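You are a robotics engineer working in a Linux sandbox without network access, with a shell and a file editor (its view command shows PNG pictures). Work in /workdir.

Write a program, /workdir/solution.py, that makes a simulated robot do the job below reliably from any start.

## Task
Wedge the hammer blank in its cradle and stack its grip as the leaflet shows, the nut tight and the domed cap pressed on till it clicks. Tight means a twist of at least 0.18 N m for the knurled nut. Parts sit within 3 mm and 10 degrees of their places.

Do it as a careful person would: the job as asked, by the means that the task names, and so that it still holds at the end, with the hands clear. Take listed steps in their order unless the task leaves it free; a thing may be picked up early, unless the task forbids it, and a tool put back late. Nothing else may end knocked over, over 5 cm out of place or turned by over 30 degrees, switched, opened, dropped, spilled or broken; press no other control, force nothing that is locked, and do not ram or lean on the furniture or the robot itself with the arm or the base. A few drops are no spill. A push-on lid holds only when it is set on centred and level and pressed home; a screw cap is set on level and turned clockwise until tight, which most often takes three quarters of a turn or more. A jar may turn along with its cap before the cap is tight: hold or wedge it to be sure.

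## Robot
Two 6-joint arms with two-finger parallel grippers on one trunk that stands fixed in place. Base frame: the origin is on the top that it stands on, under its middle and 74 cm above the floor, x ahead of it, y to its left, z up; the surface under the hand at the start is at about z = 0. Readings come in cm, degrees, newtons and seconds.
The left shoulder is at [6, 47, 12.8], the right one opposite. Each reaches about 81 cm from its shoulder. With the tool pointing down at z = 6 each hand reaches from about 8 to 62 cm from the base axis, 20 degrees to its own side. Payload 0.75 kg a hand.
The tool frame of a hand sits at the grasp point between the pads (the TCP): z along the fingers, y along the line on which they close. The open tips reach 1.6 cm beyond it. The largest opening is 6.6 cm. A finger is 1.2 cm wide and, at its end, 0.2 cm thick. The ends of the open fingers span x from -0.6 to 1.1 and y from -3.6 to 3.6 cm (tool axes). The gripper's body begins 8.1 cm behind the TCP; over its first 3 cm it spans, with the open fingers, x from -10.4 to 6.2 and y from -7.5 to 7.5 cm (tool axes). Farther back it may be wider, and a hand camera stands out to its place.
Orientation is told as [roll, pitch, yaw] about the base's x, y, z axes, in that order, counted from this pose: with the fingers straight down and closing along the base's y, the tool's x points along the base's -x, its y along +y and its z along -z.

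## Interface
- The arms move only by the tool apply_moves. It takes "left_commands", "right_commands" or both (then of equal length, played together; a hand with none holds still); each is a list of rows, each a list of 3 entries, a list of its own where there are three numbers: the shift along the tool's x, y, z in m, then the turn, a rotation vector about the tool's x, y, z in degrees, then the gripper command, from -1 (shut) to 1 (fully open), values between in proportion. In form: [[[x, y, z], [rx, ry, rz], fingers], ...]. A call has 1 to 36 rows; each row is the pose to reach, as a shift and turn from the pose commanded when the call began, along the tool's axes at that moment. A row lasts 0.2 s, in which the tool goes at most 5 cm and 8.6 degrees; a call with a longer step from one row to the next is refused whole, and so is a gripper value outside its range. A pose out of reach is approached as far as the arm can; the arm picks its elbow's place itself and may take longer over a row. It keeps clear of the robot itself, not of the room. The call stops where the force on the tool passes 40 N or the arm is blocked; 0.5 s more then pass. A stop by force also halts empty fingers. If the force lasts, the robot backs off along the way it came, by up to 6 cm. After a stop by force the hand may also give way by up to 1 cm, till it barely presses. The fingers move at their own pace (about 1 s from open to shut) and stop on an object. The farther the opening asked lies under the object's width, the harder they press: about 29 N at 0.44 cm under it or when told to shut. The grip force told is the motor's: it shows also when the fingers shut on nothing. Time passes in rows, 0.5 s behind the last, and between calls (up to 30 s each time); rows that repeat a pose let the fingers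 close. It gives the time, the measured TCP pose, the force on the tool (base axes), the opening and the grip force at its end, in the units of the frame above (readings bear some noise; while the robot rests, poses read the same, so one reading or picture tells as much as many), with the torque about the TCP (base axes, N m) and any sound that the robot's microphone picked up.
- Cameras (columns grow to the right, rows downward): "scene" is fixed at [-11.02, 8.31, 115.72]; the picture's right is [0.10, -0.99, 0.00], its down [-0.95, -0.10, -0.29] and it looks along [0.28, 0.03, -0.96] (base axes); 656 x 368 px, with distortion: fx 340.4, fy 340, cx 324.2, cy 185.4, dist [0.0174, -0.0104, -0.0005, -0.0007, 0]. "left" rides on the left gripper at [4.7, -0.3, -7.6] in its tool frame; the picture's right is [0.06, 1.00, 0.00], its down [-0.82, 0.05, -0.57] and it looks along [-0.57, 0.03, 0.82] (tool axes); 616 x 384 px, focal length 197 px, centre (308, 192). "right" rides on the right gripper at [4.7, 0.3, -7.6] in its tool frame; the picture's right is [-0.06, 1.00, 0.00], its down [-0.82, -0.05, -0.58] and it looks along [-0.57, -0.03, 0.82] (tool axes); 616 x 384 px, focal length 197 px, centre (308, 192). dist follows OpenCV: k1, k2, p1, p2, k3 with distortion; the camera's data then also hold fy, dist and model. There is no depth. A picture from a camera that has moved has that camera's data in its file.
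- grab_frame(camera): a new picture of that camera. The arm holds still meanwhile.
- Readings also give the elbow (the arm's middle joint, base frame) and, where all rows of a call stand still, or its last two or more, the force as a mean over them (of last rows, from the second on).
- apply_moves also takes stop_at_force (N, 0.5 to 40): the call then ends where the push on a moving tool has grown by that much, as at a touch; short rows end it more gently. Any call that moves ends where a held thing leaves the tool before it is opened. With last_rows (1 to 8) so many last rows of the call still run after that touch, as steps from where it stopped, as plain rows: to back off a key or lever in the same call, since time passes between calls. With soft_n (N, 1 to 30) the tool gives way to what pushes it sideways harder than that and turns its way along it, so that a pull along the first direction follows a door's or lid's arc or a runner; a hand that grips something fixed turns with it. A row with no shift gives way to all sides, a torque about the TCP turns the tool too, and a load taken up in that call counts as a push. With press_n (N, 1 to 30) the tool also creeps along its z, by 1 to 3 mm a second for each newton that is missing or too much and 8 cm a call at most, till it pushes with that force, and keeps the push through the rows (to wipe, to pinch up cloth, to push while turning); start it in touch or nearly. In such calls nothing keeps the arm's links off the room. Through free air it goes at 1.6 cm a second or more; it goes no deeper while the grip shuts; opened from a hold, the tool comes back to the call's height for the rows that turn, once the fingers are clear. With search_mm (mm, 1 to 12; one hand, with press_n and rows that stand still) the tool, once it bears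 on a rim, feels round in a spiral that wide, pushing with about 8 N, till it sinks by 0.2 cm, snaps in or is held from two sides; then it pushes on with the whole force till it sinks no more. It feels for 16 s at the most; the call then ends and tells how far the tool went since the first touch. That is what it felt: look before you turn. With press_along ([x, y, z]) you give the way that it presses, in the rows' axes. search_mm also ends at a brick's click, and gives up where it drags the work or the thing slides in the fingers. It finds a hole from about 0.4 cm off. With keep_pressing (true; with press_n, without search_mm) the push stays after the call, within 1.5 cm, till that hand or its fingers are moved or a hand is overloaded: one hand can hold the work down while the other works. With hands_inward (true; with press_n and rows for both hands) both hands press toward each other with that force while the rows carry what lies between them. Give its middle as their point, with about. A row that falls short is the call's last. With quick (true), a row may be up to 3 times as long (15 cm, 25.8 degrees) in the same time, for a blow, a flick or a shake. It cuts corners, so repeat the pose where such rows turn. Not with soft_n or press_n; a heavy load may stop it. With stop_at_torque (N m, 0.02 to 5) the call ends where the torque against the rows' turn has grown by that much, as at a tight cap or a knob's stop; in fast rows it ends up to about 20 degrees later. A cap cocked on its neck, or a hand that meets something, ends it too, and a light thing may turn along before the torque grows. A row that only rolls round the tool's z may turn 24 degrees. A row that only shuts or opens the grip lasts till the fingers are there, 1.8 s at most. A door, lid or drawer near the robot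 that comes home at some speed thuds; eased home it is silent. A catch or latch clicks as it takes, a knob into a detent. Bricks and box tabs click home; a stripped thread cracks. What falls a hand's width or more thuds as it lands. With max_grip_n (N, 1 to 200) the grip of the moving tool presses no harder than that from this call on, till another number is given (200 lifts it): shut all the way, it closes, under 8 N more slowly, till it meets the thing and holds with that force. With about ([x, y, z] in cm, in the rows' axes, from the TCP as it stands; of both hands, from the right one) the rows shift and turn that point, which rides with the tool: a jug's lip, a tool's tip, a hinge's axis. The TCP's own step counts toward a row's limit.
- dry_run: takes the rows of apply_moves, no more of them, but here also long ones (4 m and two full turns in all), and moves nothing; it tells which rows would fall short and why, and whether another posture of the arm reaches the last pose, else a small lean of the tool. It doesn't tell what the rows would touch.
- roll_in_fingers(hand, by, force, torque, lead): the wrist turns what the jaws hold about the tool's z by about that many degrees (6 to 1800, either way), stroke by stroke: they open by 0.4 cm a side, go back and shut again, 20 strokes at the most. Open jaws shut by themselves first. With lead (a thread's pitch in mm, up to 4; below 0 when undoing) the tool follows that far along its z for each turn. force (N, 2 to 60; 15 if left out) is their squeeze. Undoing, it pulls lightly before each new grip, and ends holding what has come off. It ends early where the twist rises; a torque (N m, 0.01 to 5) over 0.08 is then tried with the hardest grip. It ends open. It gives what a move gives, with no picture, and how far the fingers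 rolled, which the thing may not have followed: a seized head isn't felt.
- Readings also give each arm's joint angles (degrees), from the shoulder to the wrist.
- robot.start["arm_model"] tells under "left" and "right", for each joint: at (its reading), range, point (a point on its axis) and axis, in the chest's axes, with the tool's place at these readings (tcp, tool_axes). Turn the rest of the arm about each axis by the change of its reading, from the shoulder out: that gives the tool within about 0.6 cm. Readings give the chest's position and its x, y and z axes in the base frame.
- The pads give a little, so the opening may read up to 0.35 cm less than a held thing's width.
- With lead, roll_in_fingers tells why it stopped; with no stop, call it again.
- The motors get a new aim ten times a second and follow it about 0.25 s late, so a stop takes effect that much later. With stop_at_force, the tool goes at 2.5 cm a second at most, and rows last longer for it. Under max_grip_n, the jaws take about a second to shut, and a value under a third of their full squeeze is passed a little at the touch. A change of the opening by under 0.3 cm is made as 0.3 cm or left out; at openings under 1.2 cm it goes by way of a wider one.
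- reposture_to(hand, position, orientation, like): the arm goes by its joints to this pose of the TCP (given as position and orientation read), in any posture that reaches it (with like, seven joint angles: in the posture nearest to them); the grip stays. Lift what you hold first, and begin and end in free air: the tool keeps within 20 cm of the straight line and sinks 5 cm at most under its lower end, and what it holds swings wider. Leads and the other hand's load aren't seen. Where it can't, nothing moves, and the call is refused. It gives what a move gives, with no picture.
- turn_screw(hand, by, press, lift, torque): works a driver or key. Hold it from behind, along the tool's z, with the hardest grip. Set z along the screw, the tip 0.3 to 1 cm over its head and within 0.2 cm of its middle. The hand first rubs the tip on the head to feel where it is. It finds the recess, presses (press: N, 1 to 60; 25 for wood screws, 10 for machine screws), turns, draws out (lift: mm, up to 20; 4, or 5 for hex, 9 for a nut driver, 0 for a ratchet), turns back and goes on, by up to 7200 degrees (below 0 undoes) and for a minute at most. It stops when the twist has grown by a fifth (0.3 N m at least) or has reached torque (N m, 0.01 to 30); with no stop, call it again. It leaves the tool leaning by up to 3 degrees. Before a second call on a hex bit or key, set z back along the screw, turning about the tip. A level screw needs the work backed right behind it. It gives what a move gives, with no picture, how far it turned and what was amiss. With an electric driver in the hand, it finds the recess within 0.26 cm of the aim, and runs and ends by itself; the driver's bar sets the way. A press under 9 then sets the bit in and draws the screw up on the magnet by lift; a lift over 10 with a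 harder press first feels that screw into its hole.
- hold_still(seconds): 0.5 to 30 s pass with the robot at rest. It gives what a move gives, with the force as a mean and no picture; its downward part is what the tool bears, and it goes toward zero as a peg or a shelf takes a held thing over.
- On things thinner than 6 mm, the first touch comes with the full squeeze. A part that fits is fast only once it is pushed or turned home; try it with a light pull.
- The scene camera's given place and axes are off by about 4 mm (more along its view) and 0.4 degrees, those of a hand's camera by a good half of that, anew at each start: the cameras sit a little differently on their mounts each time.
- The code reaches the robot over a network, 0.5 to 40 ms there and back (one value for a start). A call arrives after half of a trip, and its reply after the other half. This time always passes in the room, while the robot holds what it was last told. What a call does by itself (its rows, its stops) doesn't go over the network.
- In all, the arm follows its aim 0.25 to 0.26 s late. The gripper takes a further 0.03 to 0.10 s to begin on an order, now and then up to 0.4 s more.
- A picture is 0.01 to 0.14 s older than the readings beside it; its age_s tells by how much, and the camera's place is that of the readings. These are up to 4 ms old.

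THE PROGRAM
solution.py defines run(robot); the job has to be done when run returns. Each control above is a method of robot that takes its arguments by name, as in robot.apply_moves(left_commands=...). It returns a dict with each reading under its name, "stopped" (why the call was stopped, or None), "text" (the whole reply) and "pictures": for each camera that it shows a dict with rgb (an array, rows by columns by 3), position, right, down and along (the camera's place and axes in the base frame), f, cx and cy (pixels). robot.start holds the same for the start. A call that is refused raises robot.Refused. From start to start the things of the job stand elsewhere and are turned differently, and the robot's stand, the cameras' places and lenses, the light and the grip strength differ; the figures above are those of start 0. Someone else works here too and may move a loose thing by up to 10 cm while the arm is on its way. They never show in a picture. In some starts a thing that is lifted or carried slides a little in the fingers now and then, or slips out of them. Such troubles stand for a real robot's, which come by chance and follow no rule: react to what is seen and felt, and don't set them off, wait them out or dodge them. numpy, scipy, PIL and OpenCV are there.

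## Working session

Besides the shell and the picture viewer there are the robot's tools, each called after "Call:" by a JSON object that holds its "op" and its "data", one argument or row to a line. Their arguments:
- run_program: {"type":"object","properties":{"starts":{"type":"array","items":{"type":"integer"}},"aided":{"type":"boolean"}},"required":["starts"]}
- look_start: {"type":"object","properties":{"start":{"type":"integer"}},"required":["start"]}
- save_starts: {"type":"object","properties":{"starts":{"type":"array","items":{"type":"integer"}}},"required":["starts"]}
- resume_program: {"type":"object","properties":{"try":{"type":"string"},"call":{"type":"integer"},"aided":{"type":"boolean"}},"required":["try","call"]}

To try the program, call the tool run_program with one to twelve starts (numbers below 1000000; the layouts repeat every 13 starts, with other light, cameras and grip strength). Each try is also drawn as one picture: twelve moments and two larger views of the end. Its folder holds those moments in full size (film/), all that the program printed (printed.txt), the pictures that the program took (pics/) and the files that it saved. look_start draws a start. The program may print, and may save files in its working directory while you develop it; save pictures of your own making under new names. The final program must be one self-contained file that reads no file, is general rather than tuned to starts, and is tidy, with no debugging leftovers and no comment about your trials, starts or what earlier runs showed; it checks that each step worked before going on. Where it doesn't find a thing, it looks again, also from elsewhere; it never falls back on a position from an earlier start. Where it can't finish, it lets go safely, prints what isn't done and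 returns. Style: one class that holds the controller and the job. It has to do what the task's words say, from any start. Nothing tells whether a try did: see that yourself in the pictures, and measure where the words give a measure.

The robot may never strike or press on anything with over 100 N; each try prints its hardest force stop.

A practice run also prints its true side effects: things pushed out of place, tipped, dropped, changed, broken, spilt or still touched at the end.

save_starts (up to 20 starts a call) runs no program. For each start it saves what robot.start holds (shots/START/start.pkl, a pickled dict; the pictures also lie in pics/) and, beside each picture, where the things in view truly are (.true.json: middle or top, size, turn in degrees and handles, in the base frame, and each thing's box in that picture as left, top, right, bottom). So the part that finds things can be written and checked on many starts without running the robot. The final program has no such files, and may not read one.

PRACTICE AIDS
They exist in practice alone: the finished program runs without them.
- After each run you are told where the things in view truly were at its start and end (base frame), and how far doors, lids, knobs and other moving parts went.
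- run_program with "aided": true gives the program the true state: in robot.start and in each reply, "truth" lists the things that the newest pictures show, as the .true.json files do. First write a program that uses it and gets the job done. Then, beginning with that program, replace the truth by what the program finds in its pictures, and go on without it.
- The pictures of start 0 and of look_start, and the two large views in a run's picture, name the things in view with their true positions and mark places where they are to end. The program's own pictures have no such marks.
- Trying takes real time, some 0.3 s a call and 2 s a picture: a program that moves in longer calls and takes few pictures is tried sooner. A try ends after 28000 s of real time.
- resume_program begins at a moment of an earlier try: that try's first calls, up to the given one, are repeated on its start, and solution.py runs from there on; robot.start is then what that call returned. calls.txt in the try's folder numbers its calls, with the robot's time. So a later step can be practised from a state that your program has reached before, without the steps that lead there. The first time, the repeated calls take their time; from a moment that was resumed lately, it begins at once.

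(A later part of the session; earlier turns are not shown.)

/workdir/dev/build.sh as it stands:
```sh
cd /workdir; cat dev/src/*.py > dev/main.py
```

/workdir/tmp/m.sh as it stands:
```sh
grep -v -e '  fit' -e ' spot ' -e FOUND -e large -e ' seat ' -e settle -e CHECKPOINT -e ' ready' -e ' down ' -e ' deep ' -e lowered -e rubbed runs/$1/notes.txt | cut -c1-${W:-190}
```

```bash
cd /workdir; wc -l dev/src/*; cat dev/src/h_job.py
```

```text
   446 dev/src/a_geometry.py
   133 dev/src/b_pictures.py
   280 dev/src/c_filter.py
   271 dev/src/d_finding.py
   255 dev/src/e_motion.py
   154 dev/src/f_plan.py
   117 dev/src/g_handle.py
   337 dev/src/h_job.py
  1993 total
    # ------------------------------------------------------------ fitting the parts

    def check_pair(self, thing, base):
        """Look how a held thing and its counterpart stand to each other."""
        self.loosen(base, doubt(0.04, 0.04, 0.02, 0.1, 0.1, 0.3) if base.kind == "blank" else lying(0.05, 0.1))
        self.loosen(thing, doubt(0.1, 0.03, 0.1, 0.5, 1.5, 1))
        if not self.check(thing.holder, thing, base)[1]:
            raise Setback(f"the {thing.kind} or the {base.kind} is not as expected")
        if base.kind == "blank" and self.off_axis(apply(base.pose, (0, 0, STUD_Z))) > LEAN:
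            raise Setback("the blank leans")

    def off_axis(self, point):
        """How far a point is from the upright line through the middle of the cradle's pocket."""
        return np.linalg.norm(apply(inverse(self.the("cradle").pose), point)[:2])

    def straighten(self, base):
        """Take a blank that leans in the cradle by its tip and set it upright."""
        ways = self.ways_to_take(base, [base.pose], grasps("blank", "right"))
        if not ways:
            raise Setback("no hand reaches the leaning blank")
        hand, grasp = ways[0].hand, ways[0].grasp
        seat = min(same_poses("blank", self.seat("blank")), key=lambda T: np.linalg.norm(offset(T, base.pose)))
        self.make_way(hand)
        self.jaws[hand] = grasp.opening
        self.travel(hand, backed(base.pose @ grasp.pose, grasp.rise))
        self.check(hand, base)
        self.settle(hand, backed(base.pose @ grasp.pose, 1.5), 0.25, tries=3)
        self.settle(hand, base.pose @ grasp.pose, 0.2, tries=3)
        self.set_jaws(hand, 0)
        self.slide(hand, raised(between(base.pose, seat, 1.15) @ grasp.pose, -0.4), seat @ grasp.pose, stride=0.3, free=False)
        self.put(base, seat, doubt(0.07, 0.07, 0.05, 0.3, 0.3, 0.5))
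        self.set_jaws(hand, grasp.opening)
        raise Setback("the blank had to be set upright first")

    def enter(self, thing, base, mouth, depth, slack, rub):
        """Lower a held thing so far past the mouth of its counterpart, rubbing it round lightly where it bears on the rim.

        Later tries aim a little nearer to the camera or farther off, which is what a picture tells least.
        """
        hand = thing.holder
        sight = ((self.tool(hand) @ self.mount[hand])[:3, 2] @ (base.pose @ mouth)[:3, :3]) * (1, 1, 0)

        def tool_at(*place):
            return self.carrying(thing, base.pose @ mouth @ pose(place + aside * sight))

        def reached():
            return offset(base.pose @ mouth, self.where(thing))[:3] - aside * sight

        def sinks():
            if reached()[2] < -0.2:
                self.slide(hand, tool_at(0, 0, -depth), stride=0.3, free=False)
                self.note("deep", reached())
            return reached()[2] < 0.35 - depth

        for aside in (0, 0, 0.3, -0.3, 0, 0.5, -0.5, 0):
            self.slide(hand, tool_at(0, 0, 0.4))
            self.check_pair(thing, base)
            self.settle(hand, tool_at(0, 0, 0.3), (*slack, 0.2), thing.pose[:3, 3], tries=3)
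            self.note("ready", reached())
            self.slide(hand, tool_at(0, 0, -0.55), stride=0.3, free=False)
            self.note("down", reached())
            if reached()[2] < -0.33 and sinks():
                return
            (x, y, z), shares = reached(), np.linspace(0, 1, 22)
            angles = np.arctan2(-y, -x) + 4 * np.pi * shares
            circle = np.c_[np.cos(angles), np.sin(angles)] * rub * np.minimum(1, 4 * np.minimum(shares + 0.1, 1 - shares))[:, None]
            self.drive(hand, [self.posture(hand, tool_at(a - 0.7 * x, b, min(z - 0.3, -0.5) - 0.15 * share))
                              for (a, b), share in zip(circle, shares)], False)
            self.note("rubbed", reached())
            if sinks():
                return
        raise Setback(f"the {thing.kind} does not go onto the {base.kind}")

    def lower(self, thing, T):
        """Lower a held thing toward a pose, and tell how far above it it stays."""
        self.slide(thing.holder, self.carrying(thing, T), stride=0.7, free=False)
        self.note("lowered", self.where(thing)[2, 3] - T[2, 3])
        return self.where(thing)[2, 3] - T[2, 3]

    def fit_blank(self, blank, berth):
        """The end of the head that suits the arm dips into the pocket and slides against its wall; then the blank is set upright."""
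        hand, cradle = blank.holder, self.the("cradle")
        turn = pose(yaw=heading(inverse(cradle.pose) @ berth))

        def leaning(end, x, y, z, roll, pitch):
            corner, lean = pose((4.25 * end, -1.3, 0)), nudge(doubt(x * end, y, RIM_Z + z, roll, pitch * end, 0))
            return self.carrying(blank, cradle.pose @ corner @ lean @ inverse(corner) @ turn)

        postures = np.array([self.posture(hand, leaning(end, -0.4, 0.05, 0.8, 3, 7)) for end in (1, -1)])
        end = (1, -1)[np.argmin(cramp(joint_slack(postures)) - self.room(hand, postures, self.opening(hand)).clip(None, 1))]
        tool_at, corner = partial(leaning, end), (4.25 * end, -1.3, 0)
        self.note("end", end * np.sign(turn[0, 0]))
        self.travel(hand, tool_at(-0.4, 0.05, 1.3, 3, 7))
        for _ in range(5):
            self.check_pair(blank, cradle)
            self.settle(hand, tool_at(-0.4, 0.05, 0.3, 3, 7), 0.15, apply(blank.pose @ inverse(turn), corner), tries=4)
            self.slide(hand, tool_at(-0.4, 0.05, -0.75, 3, 7), tool_at(0.2, -0.1, -0.85, 2, 7),
                       tool_at(0.3, -0.1, -1.1, 1, 5), tool_at(0.25, -0.05, -1.5, 0, 2.5), stride=0.25, free=False)
            self.check_pair(blank, cradle)
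            self.note("blank in", offset(cradle.pose @ turn, self.where(blank)) * [1, 1, 1, 57, 57, 57])
            if self.where(blank)[2, 3] < RIM_Z - 0.5:
                break
            self.slide(hand, tool_at(0, 0, 0.3, 1, 1), tool_at(-0.4, 0.05, 1.3, 3, 7), stride=0.5)
        else:
            raise Setback("the head does not go into the pocket")
        seat = self.seat("blank") @ turn
        if self.lower(blank, raised(seat, -0.3)) > 1:
            raise Setback("the head sticks in the pocket")
        self.let_go(blank, seat, doubt(0.07, 0.07, 0.02, 0.1, 0.1, 0.4))
        self.slide(hand, raised(self.tool(hand), 6.5), stride=1.5)

    def fit_wedge(self, wedge, berth):
        """Push the wedge down its notch to the floor."""
        hand, cradle = wedge.holder, self.the("cradle")
        mouth = pose((0, NOTCH_Y, RIM_Z), yaw=heading(inverse(cradle.pose) @ berth))
        self.travel(hand, self.carrying(wedge, raised(cradle.pose @ mouth, 1.5)))
        self.enter(wedge, cradle, mouth, 0.65, (0.1, 0.1), (0.25, 0.25))
        seat = raised(cradle.pose @ mouth, FLOOR_Z - RIM_Z)
        if self.lower(wedge, raised(seat, -1.2)) > 1.5:
            raise Setback("the wedge sticks in its notch")
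        self.slide(hand, self.tool(hand), free=False)
        self.let_go(wedge, seat, doubt(0.07, 0.07, 0.1, 1, 1, 1))
        self.slide(hand, backed(self.tool(hand), 3.5))

    def over_stud(self, thing, berth, slack, rub):
        """Slip a held thing over the tip of the stud, and tell its seat on the stack."""
        hand, blank = thing.holder, self.the("blank")
        turn = pose(yaw=heading(inverse(blank.pose) @ berth))
        mouth = raised(turn, STUD_Z)
        self.travel(hand, self.carrying(thing, raised(blank.pose @ mouth @ pose(PEEK), 1.5)))
        self.check_pair(thing, blank)
        lowest = raised(blank.pose @ turn, max(stack_height(self.stack), DROP_Z) + 0.3)
        if self.room(hand, self.posture(hand, self.carrying(thing, lowest)), self.opening(hand))[0] < -0.3:
            raise Setback(f"the {thing.kind} has slid too far in the fingers")
        self.settle(hand, self.carrying(thing, raised(blank.pose @ mouth @ pose(PEEK), 1.5)), 0.5, tries=2)
        self.slide(hand, self.carrying(thing, raised(blank.pose @ mouth, 1.4)))
        self.enter(thing, blank, mouth, 0.75 if thing.kind == "cap" else 1, slack, rub)
        return self.seat(thing.kind) @ turn

    def fit_ring(self, ring, berth):
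        hand = ring.holder
        seat = self.over_stud(ring, berth, (0.2, 0.08), (0.1, 0.42))
        goal = raised(seat, max(0.1, DROP_Z - stack_height(self.stack)))
        left = self.lower(ring, goal)
        for extra in (0.5, 1.1):
            if left > 0.25:
                left = self.lower(ring, raised(goal, -extra)) - extra
        if left > np.clip(TANG_Z + FLOOR_Z - goal[2, 3] - 0.5, 0.4, 1.5):
            raise Setback(f"the {ring.kind} sticks on the tang")
        self.let_go(ring, seat, doubt(0.07, 0.05, 0.1, 1, 1, 3))
        self.slide(hand, raised(self.tool(hand), STUD_Z + FLOOR_Z + 1.8 - self.tool(hand)[2, 3]), stride=2)

    def fit_nut(self, nut, berth):
        """Set the nut on its thread and start it."""
        hand = nut.holder
        seat = self.over_stud(nut, berth, (0.08, 0.08), (0.28, 0.38))
        if self.lower(nut, raised(seat, THREAD - 0.35)) > 0.9:
            raise Setback("the nut sticks on the stud")
        self.roll(hand, min(self.joints(hand)[5] / DEG + 120, STROKE), stop_at_torque=0.12)
        self.let_go(nut, raised(seat, THREAD), doubt(0.04, 0.04, 0.1, 0.5, 0.5, 1))

    def fit_cap(self, cap, berth):
        """Set the cap on the stud and push, a little harder each time, till it clicks."""
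        hand = cap.holder
        seat = self.over_stud(cap, berth, (0.07, 0.07), (0.28, 0.38))
        for depth in (0.6, 1.3, 1.8, 2.3):
            self.lower(cap, raised(seat, -depth))
            if self.clicked:
                break
        self.slide(hand, self.tool(hand), free=False)
        self.let_go(cap, raised(seat, 0.2), doubt(0.05, 0.05, 0.15, 1, 1, 1))
        self.slide(hand, raised(self.tool(hand), 3))

    # ------------------------------------------------------------ making the parts fast

    def come_over(self, thing):
        """Bring a hand over a placed thing, unless one is there already, and tell which."""
        hand = min(HANDS, key=lambda hand: np.linalg.norm(self.tool(hand)[:3, 3] - thing.pose[:3, 3]))
        if np.linalg.norm(self.tool(hand)[:2, 3] - thing.pose[:2, 3]) < 8:
            return hand
        ways = self.ways_to_fit(thing)
        if not ways:
            raise Setback(f"no hand reaches the {thing.kind}")
        way = ways[0]
        T = way.berth @ way.grasp.pose
        self.make_way(way.hand)
        self.jaws[way.hand] = way.grasp.release
        self.travel(way.hand, raised(T, 3.5 if thing.kind == "wedge" else STUD_Z + FLOOR_Z + 3 - T[2, 3]))
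        return way.hand

    def grip_nut(self, hand, nut, angle):
        """Turn the open hand back to an angle, take the nut about its axis and tell how far it still has to run."""
        self.roll(hand, angle)
        self.loosen(self.the("blank"), doubt(0.04, 0.04, 0.02, 0.1, 0.1, 0.3))
        self.loosen(nut, doubt(0.04, 0.04, 0.1, 0.1, 0.1, 1))
        if not self.check(hand, nut)[1]:
            raise Setback("the nut is not on the stud")
        seat = self.seat("nut")
        height = np.clip(nut.pose[2, 3] - seat[2, 3], 0, THREAD)
        self.settle(hand, aim((*nut.pose[:2, 3], seat[2, 3] + height + 1.72), heading(self.tool(hand)) / DEG + 180),
                    (0.1, 0.12, 0.12), tries=3)
        self.set_jaws(hand, 0)
        if abs(self.opening(hand) - 2.55) > 0.25:
            raise Setback("the fingers did not close on the nut")
        return height

    def turn_nut(self, hand, angle, stride, twist):
        """Turn the gripped nut on and open the fingers, above it if it has slipped out; True if it withstood the twist."""
        withstood = not self.roll(hand, angle, stride, stop_at_torque=twist)
        self.note("twist", twist, withstood, self.joints(hand)[5] / DEG, self.true("nut"))
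        if self.opening(hand) < 2:
            self.slide(hand, raised(self.tool(hand), 3))
        self.set_jaws(hand, 3.5)
        return withstood

    def tighten(self, hand, nut):
        """Run the nut down in long strokes; then tighten it in short ones, so that it cannot roll out of the pads."""
        for _ in range(16):
            height = self.grip_nut(hand, nut, -STROKE)
            if not self.turn_nut(hand, STROKE, 22, 0.1):
                nut.pose = raised(nut.pose, -PITCH * STROKE / 180)
            elif height < 0.3:
                break
        else:
            raise Setback("the nut does not run down")
        stops = 0
        for twist in np.linspace(0.225, 0.195, 16):
            self.grip_nut(hand, nut, -12)
            stops += self.turn_nut(hand, 12, 5, twist)
            if stops == 2:
                break
        self.slide(hand, raised(self.tool(hand), 3.5))
        if not stops:
            raise Setback("the nut does not get tight")

    def press(self, hand, cap):
        """Press the cap home with the shut fingertips."""
        def tips_at(height):
            top = raised(cap.pose, SHAPES["cap"].size[2] + 0.5 + height)
            return aim(top[:3, 3], heading(self.tool(hand)) / DEG + 180) @ pose(-PAD)

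        self.slide(hand, tips_at(1.5))
        self.confirm(hand, cap)
        self.set_jaws(hand, 0)
        self.settle(hand, tips_at(0.4), (0.1, 0.08, 0.2))
        for depth in (1.5, 2.3, 3):
            self.slide(hand, tips_at(-depth), stride=0.5, free=False)
            if self.clicked:
                break
        self.slide(hand, tips_at(0), tips_at(1.5), free=False)
        self.set_jaws(hand, 3.5)
        if not self.clicked:
            raise Setback("the cap does not click")

    def confirm(self, hand, thing):
        """See that a placed thing sits where it belongs."""
        found = self.check(hand, thing)[1]
        miss = offset(self.seat(thing.kind), thing.pose)[:3]
        self.note("confirm", thing.kind, found, miss, self.true(thing.kind))
        if not found or np.linalg.norm(miss) > 0.6 or thing.kind != "wedge" and self.off_axis(thing.pose[:3, 3]) > LEAN:
            raise Setback(f"the {thing.kind} is not in its place")

    # ------------------------------------------------------------ the whole job

    def bring(self, thing):
        """Carry a part to its place, by way of the bench where no one grasp suits both ends."""
        for _ in range(4):
            trip = self.plan_trip(thing)
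            self.note("trip", thing.kind, trip.hand, trip.goal, trip.strain)
            try:
                self.approach(thing, trip)
                (self.drag if trip.goal == "room" else self.take)(thing, trip)
                if trip.goal == "berth":
                    return getattr(self, "fit_ring" if thing.kind in GRIP else "fit_" + thing.kind)(thing, trip.end)
                self.set_down(thing, trip.end)
            except Setback:
                self.tried += [(trip.hand, self.posture(trip.hand, T @ trip.grasp.pose)) for T in (trip.start, trip.end)]
                raise
        raise Setback(f"the {thing.kind} gets no nearer to its place")

    def step(self):
        """Fit the next part, make it fast and see that it sits."""
        kind, base = self.todo[0], self.the("blank")
        if kind != "blank" and self.off_axis(apply(base.pose, (0, 0, STUD_Z))) > LEAN:
            self.straighten(base)
        thing = max((thing for thing in self.things if thing.kind == kind), default=None,
                    key=lambda thing: (thing.placed, not upright(thing.pose), -np.linalg.norm((thing.pose - self.seat(kind))[:3, 3])))
        if thing is None:
            raise Setback(f"the {kind} was not found")
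        if not thing.placed:
            self.bring(thing)
        hand = self.come_over(thing)
        if kind == "nut":
            self.tighten(hand, thing)
        elif kind == "cap" and not self.clicked:
            self.press(hand, thing)
        self.confirm(hand, thing)
        if kind in RINGS:
            self.stack += (kind,)
            base.model = blank(self.stack)
            self.forget(thing)
        self.todo.pop(0)
        self.tried = []

    def run(self):
        surveyed = False
        while self.todo and self.setbacks < PATIENCE:
            try:
                if not surveyed:
                    for hand in HANDS:
                        self.empty_hand(hand)
                    self.survey()
                self.step()
                self.setbacks, surveyed = 0, True
            except Setback as setback:
                print(f"Setback: {setback}.")
                self.note("SETBACK", setback)
                self.setbacks, surveyed = self.setbacks + 1, False
        self.retire()
        print("Not done: fitting " + ", ".join(self.todo) + "." if self.todo else "The hammer is done.")

    def retire(self):
        """Let go and take both hands clear."""
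        for hand in HANDS:
            try:
                self.empty_hand(hand)
                self.withdraw(hand)
                self.travel(hand, HOME[hand])
            except Setback as setback:
                print(f"The {hand} hand stays where it is: {setback}.")

    def note(self, *what):
        pass

    def note_found(self):
        pass
```

```bash
cd /workdir; sh tmp/m.sh 048_start113 | head -80; cat dev/mk.sh; cat dev/full.py; cat dev/final.py
```

```text
519 948s lean 801.85 1557.47 [-0.06 -0.11  0.03 -4.83  5.63 -0.36]
527 978s SETBACK the blank had to be set upright first
556 1038s lean 1531.94 1686.34 [0. 0. 0. 0. 0. 0.]
563 1064s STOP stopped in row 3 (left hand): the torque grew by the amount asked; the commanded pose is now the measured one
563 1064s twist 0.10 True -143.01 [([18.0, 8.0, 17.8], -178.0, [2.7, 2.7, 1.2])]
568 1073s twist 0.23 False 11.64 [([18.0, 8.0, 17.8], 174.0, [2.7, 2.7, 1.2])]
573 1080s twist 0.22 False 11.27 [([18.0, 8.0, 17.8], 172.0, [2.7, 2.7, 1.2])]
578 1087s twist 0.22 False 10.99 [([18.0, 8.0, 17.8], 172.0, [2.7, 2.7, 1.2])]
583 1095s twist 0.22 False 11.32 [([18.0, 8.0, 17.8], 171.0, [2.7, 2.7, 1.2])]
588 1102s twist 0.22 False 11.37 [([18.0, 8.0, 17.8], 171.0, [2.7, 2.7, 1.2])]
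593 1109s twist 0.21 False 11.37 [([18.0, 8.0, 17.8], 170.0, [2.7, 2.7, 1.2])]
598 1114s STOP stopped in row 3 (left hand): the torque grew by the amount asked; the commanded pose is now the measured one
598 1114s twist 0.21 True -10.14 [([18.0, 8.0, 17.8], 169.0, [2.7, 2.7, 1.2])]
603 1119s STOP stopped in row 4 (left hand): the torque grew by the amount asked; the commanded pose is now the measured one
603 1119s twist 0.21 True -8.03 [([17.9, 8.0, 17.8], 170.0, [2.7, 2.7, 1.2])]
606 1122s confirm nut True [0.06 0.01 0.09] [([17.9, 7.9, 17.8], 170.0, [2.7, 2.7, 1.2])]
609 1129s trip cap right berth 1.30
611 1133s recognise cap 5.73 [-0.77  1.47  2.25  0.15  0.82  1.53  1.36  1.51  6.03]
617 1140s width cap 1.49 1.60
632 1167s HEARD snap
636 1171s confirm cap True [-0.02  0.01  0.28] [([18.0, 8.0, 19.5], -68.0, [1.6, 1.6, 1.6])]
639 1179s END []
# usage: sh dev/mk.sh experiment.py [checkpoint.pkl]
cd /workdir; sh dev/build.sh
( cat dev/main.py; python -c "
import sys,zlib,base64
print('\nCHECKPOINT=%r'%(base64.b64encode(zlib.compress(open(sys.argv[1],'rb').read())).decode() if len(sys.argv)>1 else None))" $2; cat dev/devbase.py $1 dev/harness.py ) > solution.py
python -c "import solution" && echo built
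class Dev(DevBase):
    def main(s):
        if CHECKPOINT:
            survey=s.survey; eh=s.empty_hand
            def once(): s.survey=survey
            s.survey=once
        s.run()
        s.note('END',s.todo); s.robot.grab_frame(camera='scene')
import re,subprocess,sys
subprocess.run(['sh','dev/build.sh'])
s=open('dev/main.py').read()
s=s.replace('''            if self.reply.get("heard"):
                self.note("HEARD", self.reply["heard"])
''','')
s=re.sub(r'\n    def note\w*\(self[^\n]*\n        pass\n','',s)
s=re.sub(r'^ *self\.note\w*\(.*\n','',s,flags=re.M)
s=s.rstrip('\n')+'\n\n\ndef run(robot):\n    HammerJob(robot).run()\n'
assert 'note' not in s and 'self.true' not in s
open(sys.argv[1] if len(sys.argv)>1 else 'solution.py','w').write(s)
compile(s,'x','exec'); print('final',s.count('\n'),'lines')
```

```bash
cd /workdir; cat dev/src/e_motion.py dev/src/g_handle.py
```

```text
    # ------------------------------------------------------------ clearance

    def arm_balls(self, hand, postures):
        """The tool poses, and balls that cover the arm's links."""
        T, (crank, elbow, wrist) = forward(hand, postures + self.errors[hand][:6])
        links = [a + (b - a) * share for a, b, shares in ((SHOULDER[hand], crank, (0.4, 0.6, 0.8, 1)),
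                                                          (elbow, wrist, np.linspace(0, 1, 7))) for share in shares]
        return self.base_error(hand, self.errors[hand]) @ T, np.stack(links, 1)

    def room(self, hand, postures, opening, load=None, ignore=None, alone=False):
        """The spare clearance of arm, hand and load at each posture, up to 3 cm; below zero where it must not go.

        Alone means that the other arm will have gone home by then.
        """
        postures = np.atleast_2d(postures)
        T, balls = self.arm_balls(hand, postures)
        finger = FINGER.cloud + [0, opening / 2, 0]
        gripper = np.r_[BODY.cloud, finger, finger * [1, -1, 1]]
        carried = np.zeros((0, 3)) if load is None else apply(load.pose, load.model.cloud)
        points = np.concatenate([balls, apply(T, np.r_[gripper, carried])], 1)
        pad = np.repeat([4.5, 0.5, 0, 0], [balls.shape[1], len(BODY.cloud), 2 * len(finger), len(carried)])

        x, y, z = np.moveaxis(points, 2, 0)
        foot = np.maximum(np.hypot(x - SHOULDER[hand][0], y - SHOULDER[hand][1]) - 10.5, z - 3)
        fixed = np.min([z + 0.1, foot, from_post(points), 59.5 - abs(y), np.maximum(43 - x, np.minimum(z - 11, 54 - x))], axis=0)
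        spare = np.minimum((fixed - pad).min(1), from_own_arm(hand, postures, gripper).min(1) - 0.6).clip(None, 3)

        other = HANDS[hand == "left"]
        U, others = self.arm_balls(other, (backward(other, HOME[other]) if alone else self.joints(other))[None])
        others = np.r_[others[0], apply(U[0], [(0, 0, -2), (0, 0, -14), (-6, 0, -10), (0, 4, -8), (0, -4, -8)])]
        spare = np.minimum(spare, (np.linalg.norm(points[:, ::3, None] - others, axis=3).min(2) - pad[::3]).min(1) - 8)

        for thing in self.things:
            if thing.holder is not None or thing is ignore:
                continue
            model, to_thing = thing.model, inverse(thing.pose)
            margin = 0.6 if thing.kind in CARDS else 0.05 if thing.placed else 0.2
            inside = apply(to_thing, points)
            near = (abs(inside - model.middle) - model.size / 2).max(2) - pad < 3 + margin
            if near.any():
                gap = np.full(near.shape, 9.0)
                gap[near] = depth_in(model.solids, inside[near])
                spare = np.minimum(spare, (gap - pad).min(1) - margin)
                if thing.kind == "blank":
                    tang = (apply(thing.pose, model.cloud) - T[:, None, :3, 3]) @ T[:, :3, :3]
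                    spare = np.minimum(spare, depth_in(BODY.solids, tang).min(1) - 0.5)
                    tang[..., 1] = abs(tang[..., 1]) - opening / 2
                    spare = np.minimum(spare, depth_in(FINGER.solids, tang).min(1) - margin)
        return spare

    def held(self, hand):
        return next((thing for thing in self.things if thing.holder == hand), None)

    def stages(self, hand, start, end, stride):
        """Postures from one to another, so close that no part of the hand goes farther than the stride between two."""
        T = forward(hand, np.linspace(start, end, 9))[0]
        way = np.linalg.norm(np.diff(apply(T, [(0, 0, 5), (-8, 0, -9), (0, 7, -9), (0, -7, -9)]), axis=0), axis=2).max() * 8
        return np.linspace(start, end, int(way / stride) + 2)

    def route(self, hand, goal):
        """Postures to pass on a clear way to the goal, or None. Only near its ends may the way be tight, if that can be helped."""
        start, load = self.joints(hand), self.held(hand)
        opening = max(self.opening(hand), self.jaws[hand])
        tight = np.clip(self.room(hand, np.array([start, goal]), opening, load), [-2.5, -0.6], 0.6)
        if joint_slack(goal).min() < -5 * DEG:
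            return None

        def roomy(postures, spare):
            return list(postures[(self.room(hand, postures, opening, load) > spare) & (joint_slack(postures).min(1) > 0)])

        @cache
        def leeway(a, b):
            way = self.stages(hand, nodes[a], nodes[b], 1.5)
            places = forward(hand, np.r_[[start, goal], way])[0][:, :3, 3]
            enough = np.min([tight[k] - 0.15 + 0.2 * np.linalg.norm(places[2:] - places[k], axis=1) for k in (0, 1)], axis=0)
            spare = self.room(hand, way, opening, load)
            return spare[spare < enough].min(initial=3)

        def ways_off(posture):
            T = self.tool(hand, posture)
            home = (SHOULDER[hand] - T[:3, 3]) * [1, 1, 0]
            home /= np.linalg.norm(home)
            shifts = [np.array([0, 0, up]) + back for back in (0, -6 * T[:3, 2], 7 * home, 14 * home) for up in (0, 4, 9, 15, 21)]
            return roomy(np.array([self.posture(hand, shifted(T, shift)) for shift in shifts[1:]]), 0.6)

        nodes = [start, goal]
        if leeway(0, 1) >= 1.5:
            return [goal]
        nodes += ways_off(start) + ways_off(goal) + [self.posture(hand, HOME[hand])]
        aloft = [np.r_[waist, nodes[-1][1:3], posture[3:]] for waist in (nodes[-1][0], start[0], goal[0]) for posture in (start, goal)]
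        nodes += roomy(np.array(aloft), 1.5)
        for wanted in (1.5, 1.5, 1.5, 1.1, 0.8, 0.8, 0.5):
            way = shortest_way(np.array(nodes) * [50, 45, 35, 15, 20, 8], leeway, wanted)
            if way:
                return [nodes[k] for k in way[1:]]
            extra = np.array(nodes)[self.random.integers(len(nodes), size=60)] + self.random.normal(0, 12 * DEG, (60, 6))
            nodes += roomy(extra, 1.5)[:12]
        return None

    # ------------------------------------------------------------ moving

    def guess_command(self, hand):
        """Work out the pose that the arm aims at from where it rests, when that is not known from its rows."""
        self.command[hand] = forward(hand, self.joints(hand) + SAG)[0]
        self.lead[hand] = np.array([SAG - PLAY, SAG + PLAY])

    def rows(self, hand, aims):
        steps = [offset(self.command[hand], T) for T in aims]
        return {hand + "_commands": [[(step[:3] / 100).tolist(), (step[3:] / DEG).tolist(), 2 * self.jaws[hand] / OPEN - 1] for step in steps]}

    def send(self, hand, aims, **options):
        """Play commanded poses as rows; False where a stop that was asked for ended them."""
        shortfalls = 0
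        while aims:
            batch, aims = aims[:36], aims[36:]
            try:
                self.reply = self.robot.apply_moves(**self.rows(hand, batch), **options)
            except self.robot.Refused as refusal:
                self.guess_command(hand)
                raise Setback(f"a move of the {hand} arm was refused ({refusal})") from refusal
            self.command[hand], stop = batch[-1], self.reply["stopped"]
            if self.reply.get("heard"):
                self.note("HEARD", self.reply["heard"])
            self.clicked |= self.todo == ["cap"] and any(sound in str(self.reply.get("heard")) for sound in ("snap", "click"))
            if stop:
                self.note("STOP", stop)
                self.command[hand], self.lead[hand] = self.read_pose(hand), np.array([SAG - PLAY, SAG + PLAY])
                if "left the tool" in stop and self.held(hand) is None:
                    gaps = [np.linalg.norm(offset(self.command[hand], T) * (1, 1, 1, 20, 20, 20)) for T in batch]
                    aims = batch[np.argmin(gaps) + 1:] + aims
                elif "by the amount asked" in stop:
                    return False
                else:
                    raise Setback(f"the {hand} arm was {stop}")
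            elif short := re.search(r"out of reach.*?row (\d+)", self.reply["text"]):
                self.note("SHORT", short[1], len(batch))
                self.guess_command(hand)
                aims, shortfalls = batch[int(short[1]):] + aims, shortfalls + 1
                if not aims or shortfalls > 3:
                    raise Setback(f"the {hand} arm does not reach its aim")
        return True

    def drive(self, hand, postures, free=True, **options):
        """Lead the arm through postures, aiming ahead of each joint by as much as friction holds it back.

        In free air, what a joint misses at the end teaches how far to aim ahead next time.
        """
        start, lead = self.joints(hand), self.lead[hand]
        centre, half = lead.mean(0), (lead[1] - lead[0]) / 2
        direction, mark, aims = np.zeros(6), start, []
        for posture in postures:
            moves = abs(posture - mark) > 0.012 * DEG
            direction, mark = np.where(moves, np.sign(posture - mark), direction), np.where(moves, posture, mark)
            aims.append(posture + centre + direction * half)
        aims += [aims[-1], postures[-1] + centre]
        finished = self.send(hand, list(forward(hand, np.array(aims))[0]), **options)
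        if free and finished:
            missed = (postures[-1] - self.joints(hand)) * abs(direction)
            if abs(postures[-1] - start).max() > 3 * DEG:
                lead += missed
            else:
                stuck = abs(self.joints(hand) - start) < 0.3 * abs(postures[-1] - start)
                lead += (np.array([[-1], [1]]) == direction) * (missed + stuck * direction * 0.15 * PLAY)
            half = np.clip((lead[1] - lead[0]) / 2, 0.4 * PLAY, 2 * PLAY)
            self.lead[hand] = lead.mean(0) + np.array([-half, half])
        return finished

    def pass_through(self, hand, way):
        """Go from posture to posture, more slowly with the heavy blank."""
        load, postures = self.held(hand), []
        pace = 0.6 if load is not None and load.kind == "blank" else 1
        self.came[hand] = [self.joints(hand), *way]
        for start, end in zip(self.came[hand], way):
            fine = forward(hand, np.linspace(start, end, 9))[0]
            steps = np.array([offset(A, B) for A, B in zip(fine, fine[1:])])
            rows = 8 / pace * max(np.linalg.norm(steps[:, :3], axis=1).max() / 3.3, np.linalg.norm(steps[:, 3:], axis=1).max() / (6 * DEG))
            postures += list(start + np.outer(eased(rows), end - start))
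        self.drive(hand, postures)
        if np.linalg.norm(self.tool(hand)[:3, 3] - self.tool(hand, way[-1])[:3, 3]) > 2.5:
            self.guess_command(hand)
            raise Setback(f"the {hand} arm fell short of its aim")

    def retrace(self, hand):
        """Go back the way the hand came, till there is room around it."""
        way = [self.joints(hand), *self.came[hand][::-1]]
        for leg in range(1, len(way)):
            stages = self.stages(hand, way[leg - 1], way[leg], 1.5)
            roomy = self.room(hand, stages, self.opening(hand), self.held(hand)) > 1.5
            if roomy.any():
                return self.pass_through(hand, [*way[1:leg], stages[roomy.argmax()]])

    def travel(self, hand, T):
        """Bring the tool to a pose by a clear way."""
        way = self.route(hand, self.posture(hand, T))
        if way is None:
            self.retrace(hand)
            way = self.route(hand, self.posture(hand, T))
        if way is None:
            raise Setback(f"the {hand} arm has no clear way")
        self.pass_through(hand, way)

    def way_in(self, hand, T, distance):
        """A way to so far behind a tool pose that the robot itself finds clear up to that pose, or None."""
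        way = self.route(hand, self.posture(hand, backed(T, distance)))
        if way is None:
            return None
        marks = [self.joints(hand), *way, self.posture(hand, raised(T, -0.2))]
        postures = np.concatenate([np.linspace(a, b, 36 // len(marks) + 1)[1:] for a, b in zip(marks, marks[1:])])
        try:
            return None if "short" in self.robot.dry_run(**self.rows(hand, forward(hand, postures)[0]))["text"] else way
        except self.robot.Refused:
            return way

    def slide(self, hand, *poses, stride=1.0, free=True, **options):
        """Bring the tool through poses along straight lines, by at most the stride in a row."""
        postures = []
        for start, end in zip((self.tool(hand),) + poses, poses):
            step = offset(start, end)
            rows = max(np.linalg.norm(step[:3]) / stride, np.linalg.norm(step[3:]) / (4 * DEG))
            postures += [self.posture(hand, between(start, end, share)) for share in eased(rows)]
        return self.drive(hand, postures, free, **options)

    def withdraw(self, hand):
        """Lift the hand straight up, as far as it can go toward the height at which it passes over everything."""
        T, load = self.tool(hand), self.held(hand)
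        heights = np.arange(0, max(HOME[hand][2, 3] - 2 - T[2, 3], 0) + 0.5)
        postures = np.array([self.posture(hand, raised(T, height)) for height in heights])
        spare, slack = self.room(hand, postures, self.opening(hand), load), joint_slack(postures).min(1)
        height = np.argmin([*((spare > min(spare[0], 0) - 0.5) & (slack > min(slack[0], 0) - 2 * DEG)), False]) - 1
        if height > 0:
            self.slide(hand, raised(T, height), stride=2)

    def settle(self, hand, T, tolerance, point=(0, 0, 1), tries=8):
        """Correct the tool's pose in free air till a point that rides with it is within a tolerance ahead, sideways and up."""
        along = about_z(heading(T))
        for attempt in range(tries + 1):
            now = self.tool(hand)
            miss = (apply(T, point) - apply(now, point)) @ along
            self.note("settle", miss, np.linalg.norm(offset(now, T)[3:]) / DEG, (self.posture(hand, T) - self.joints(hand)) / DEG)
            if (abs(miss) < tolerance).all() and np.linalg.norm(offset(now, T)[3:]) < 0.8 * DEG:
                return True
            if attempt < tries:
                self.slide(hand, T)
        return False

    def roll(self, hand, angle, stride=22, **options):
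        """Turn the wrist's last joint to an angle, by at most the stride in a row (degrees)."""
        turn = angle - self.joints(hand)[5] / DEG
        shares = [*eased(abs(turn) / stride), 1, 1]
        return self.send(hand, [self.command[hand] @ pose(yaw=turn * DEG * share) for share in shares], **options)

    def set_jaws(self, hand, opening):
        self.jaws[hand] = min(opening, OPEN)
        self.send(hand, [self.command[hand]] * 2)

    # ------------------------------------------------------------ taking and setting down

    def check(self, hand, *wanted):
        """Take a picture and correct the filter by what it shows near by; the view, if the wanted things are in it."""
        view = self.look(hand)
        found = all([self.follow(view, thing) for thing in wanted])
        eye = self.camera(view)[:3, 3]
        for thing in self.things:
            loose = thing.kind in self.todo and thing.holder is None and not thing.placed
            if thing not in wanted and (thing.kind == "cradle" or loose and np.linalg.norm(thing.pose[:3, 3] - eye) < 25):
                self.observe(view, thing, 0.6)
        return view, found

    def recognise(self, view, thing):
        """Whether a close view bears out what kind of small part a thing is, and which way up it lies."""
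        self.things.remove(thing)
        merits, _ = self.rate([view], apply(thing.pose, thing.model.middle) * (1, 1, 0))
        own = self.appraise(view, thing.kind, thing.pose, askew(0.07, 1))[0]
        self.things.append(thing)
        self.note("recognise", thing.kind, own, merits)
        return own > max(merits[KINDS.index(kind)] for kind in self.todo if kind != "blank") - 1.5

    def approach(self, thing, trip):
        """Bring the hand to its grasp, looking twice on the last stretch."""
        hand, grasp = trip.hand, trip.grasp
        self.put(thing, trip.start, lying(0.3, 5) if upright(trip.start) else askew(0.25, 4))
        self.pass_through(hand, trip.way)
        for left in (1.4, 0):
            view, found = self.check(hand, thing)
            if not found or left and thing.kind in KINDS and not self.recognise(view, thing):
                self.close_views.append(view)
                raise Setback(f"the {thing.kind} is not where it was")
            goal = backed(thing.pose @ grasp.pose, left)
            self.slide(hand, goal)
            if self.tool(hand)[2, 3] > goal[2, 3] + 0.5 and not left:
                self.slide(hand, backed(goal, 3))
                raise Setback(f"the fingers met something beside the {thing.kind}")
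            self.settle(hand, goal, (0.15, 0.15, 0.3 if left else 0.06), tries=2)
        self.close_views = []

    def drag(self, thing, trip):
        """Press the fingertips lightly into a ring's hole and draw it along."""
        pressed = raised(thing.pose @ trip.grasp.pose, -0.55)
        self.slide(trip.hand, pressed, shifted(pressed, trip.end[:3, 3] - trip.start[:3, 3]), stride=0.4, free=False)
        self.put(thing, trip.end, lying(1, 30))
        self.slide(trip.hand, backed(self.tool(trip.hand), 3))
        raise Setback(f"the {thing.kind} had to be drawn clear first")

    def take(self, thing, trip):
        """Close the fingers on a thing and lift it."""
        hand, grasp = trip.hand, trip.grasp
        self.set_jaws(hand, 0)
        self.note("width", thing.kind, self.opening(hand), grasp.width)
        if not (SHAPES[thing.kind].size[1] if thing.kind in GRIP else grasp.width) - 0.45 < self.opening(hand) < grasp.width + 0.25:
            self.set_jaws(hand, grasp.opening)
            raise Setback(f"the fingers did not close on the {thing.kind}")
        inside, thing.lay = inverse(self.tool(hand)) @ thing.pose, thing.pose
        pinched = apply(inside @ grasp.pose, PAD)
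        self.put(thing, shifted(inside, (0, -pinched[1], 0)), doubt(0.2, 0.1, 0.15, 2, 3, 3), hand)
        self.slide(hand, raised(backed(self.tool(hand), 3), 0.7))
        if not self.check(hand, thing)[1]:
            raise Setback(f"the {thing.kind} is not in the fingers")

    def make_way(self, hand):
        """Send the other arm home."""
        other = HANDS[hand == "left"]
        if np.linalg.norm(self.tool(other)[:3, 3] - HOME[other][:3, 3]) > 3:
            self.travel(other, HOME[other])

    def carrying(self, thing, T):
        """The tool pose that gives a held thing a pose."""
        return T @ inverse(thing.pose)

    def let_go(self, thing, T, spread, placed=True):
        hand, thing.placed = thing.holder, placed
        self.put(thing, T, spread)
        self.set_jaws(hand, self.opening(hand) + 0.15 + release(thing.kind))

    def set_down(self, thing, T):
        """Set a held thing on the bench."""
        hand = thing.holder
        self.travel(hand, self.carrying(thing, raised(T, 3)))
        self.check(hand, thing)
        if self.slide(hand, self.carrying(thing, raised(T, 0.5)), stride=0.5, stop_at_force=TOUCH):
            self.slide(hand, self.carrying(thing, raised(T, -0.05)), stride=0.3, free=False, stop_at_force=TOUCH)
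        now = self.where(thing)
        self.let_go(thing, *((level(now), lying(0.3, 4)) if upright(T) else (now, askew(0.3, 6))), placed=False)
        thing.rested = True
        self.slide(hand, raised(self.tool(hand), 6.5 if thing.kind == "blank" else 3.5))

    def place_aside(self, thing):
        """A pose in which a held thing can be set on the bench: upright, or else as or where it lay."""
        hand, spots = thing.holder, self.free_spots(thing)
        spots = spots[np.argsort(np.linalg.norm(spots - (20, 20 * SIDE[hand], 0), axis=1))][:20]
        for rest in (np.eye(4), to_origin(thing.kind, thing.lay) @ thing.lay):
            ends = [pose(spot, yaw=yaw * DEG) @ rest for spot, yaw in product(spots, range(0, 360, 30))]
            ends = [T for T in ends if self.bench_room(thing, apply(T, thing.model.cloud)).min() > 1]
            ends += [thing.lay] * (upright(rest) == upright(thing.lay))
            strains = [self.strain(hand, self.carrying(thing, raised(T, 0.2)), 3.5, self.opening(hand) + 0.7) for T in ends]
            if np.isfinite(min(strains, default=np.inf)):
                return ends[np.argmin(strains)]
        raise Setback(f"there is no place to set the {thing.kind} down")

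    def empty_hand(self, hand):
        """Set aside what the hand still holds, and open it."""
        thing = self.held(hand)
        if thing is not None:
            self.set_jaws(hand, 0)
        if thing is not None and self.opening(hand) < 0.3:
            self.forget(thing)
        elif thing is not None:
            self.withdraw(hand)
            self.check(hand, thing)
            self.set_down(thing, self.place_aside(thing))
        if self.jaws[hand] == 0 and self.opening(hand) > 0.3:
            self.set_jaws(hand, self.opening(hand) + 0.85)
```

```bash
cd /workdir; sh dev/mk.sh dev/full.py; mkdir -p tmp/src_049; cp dev/src/* tmp/src_049/
```

```text
built
```

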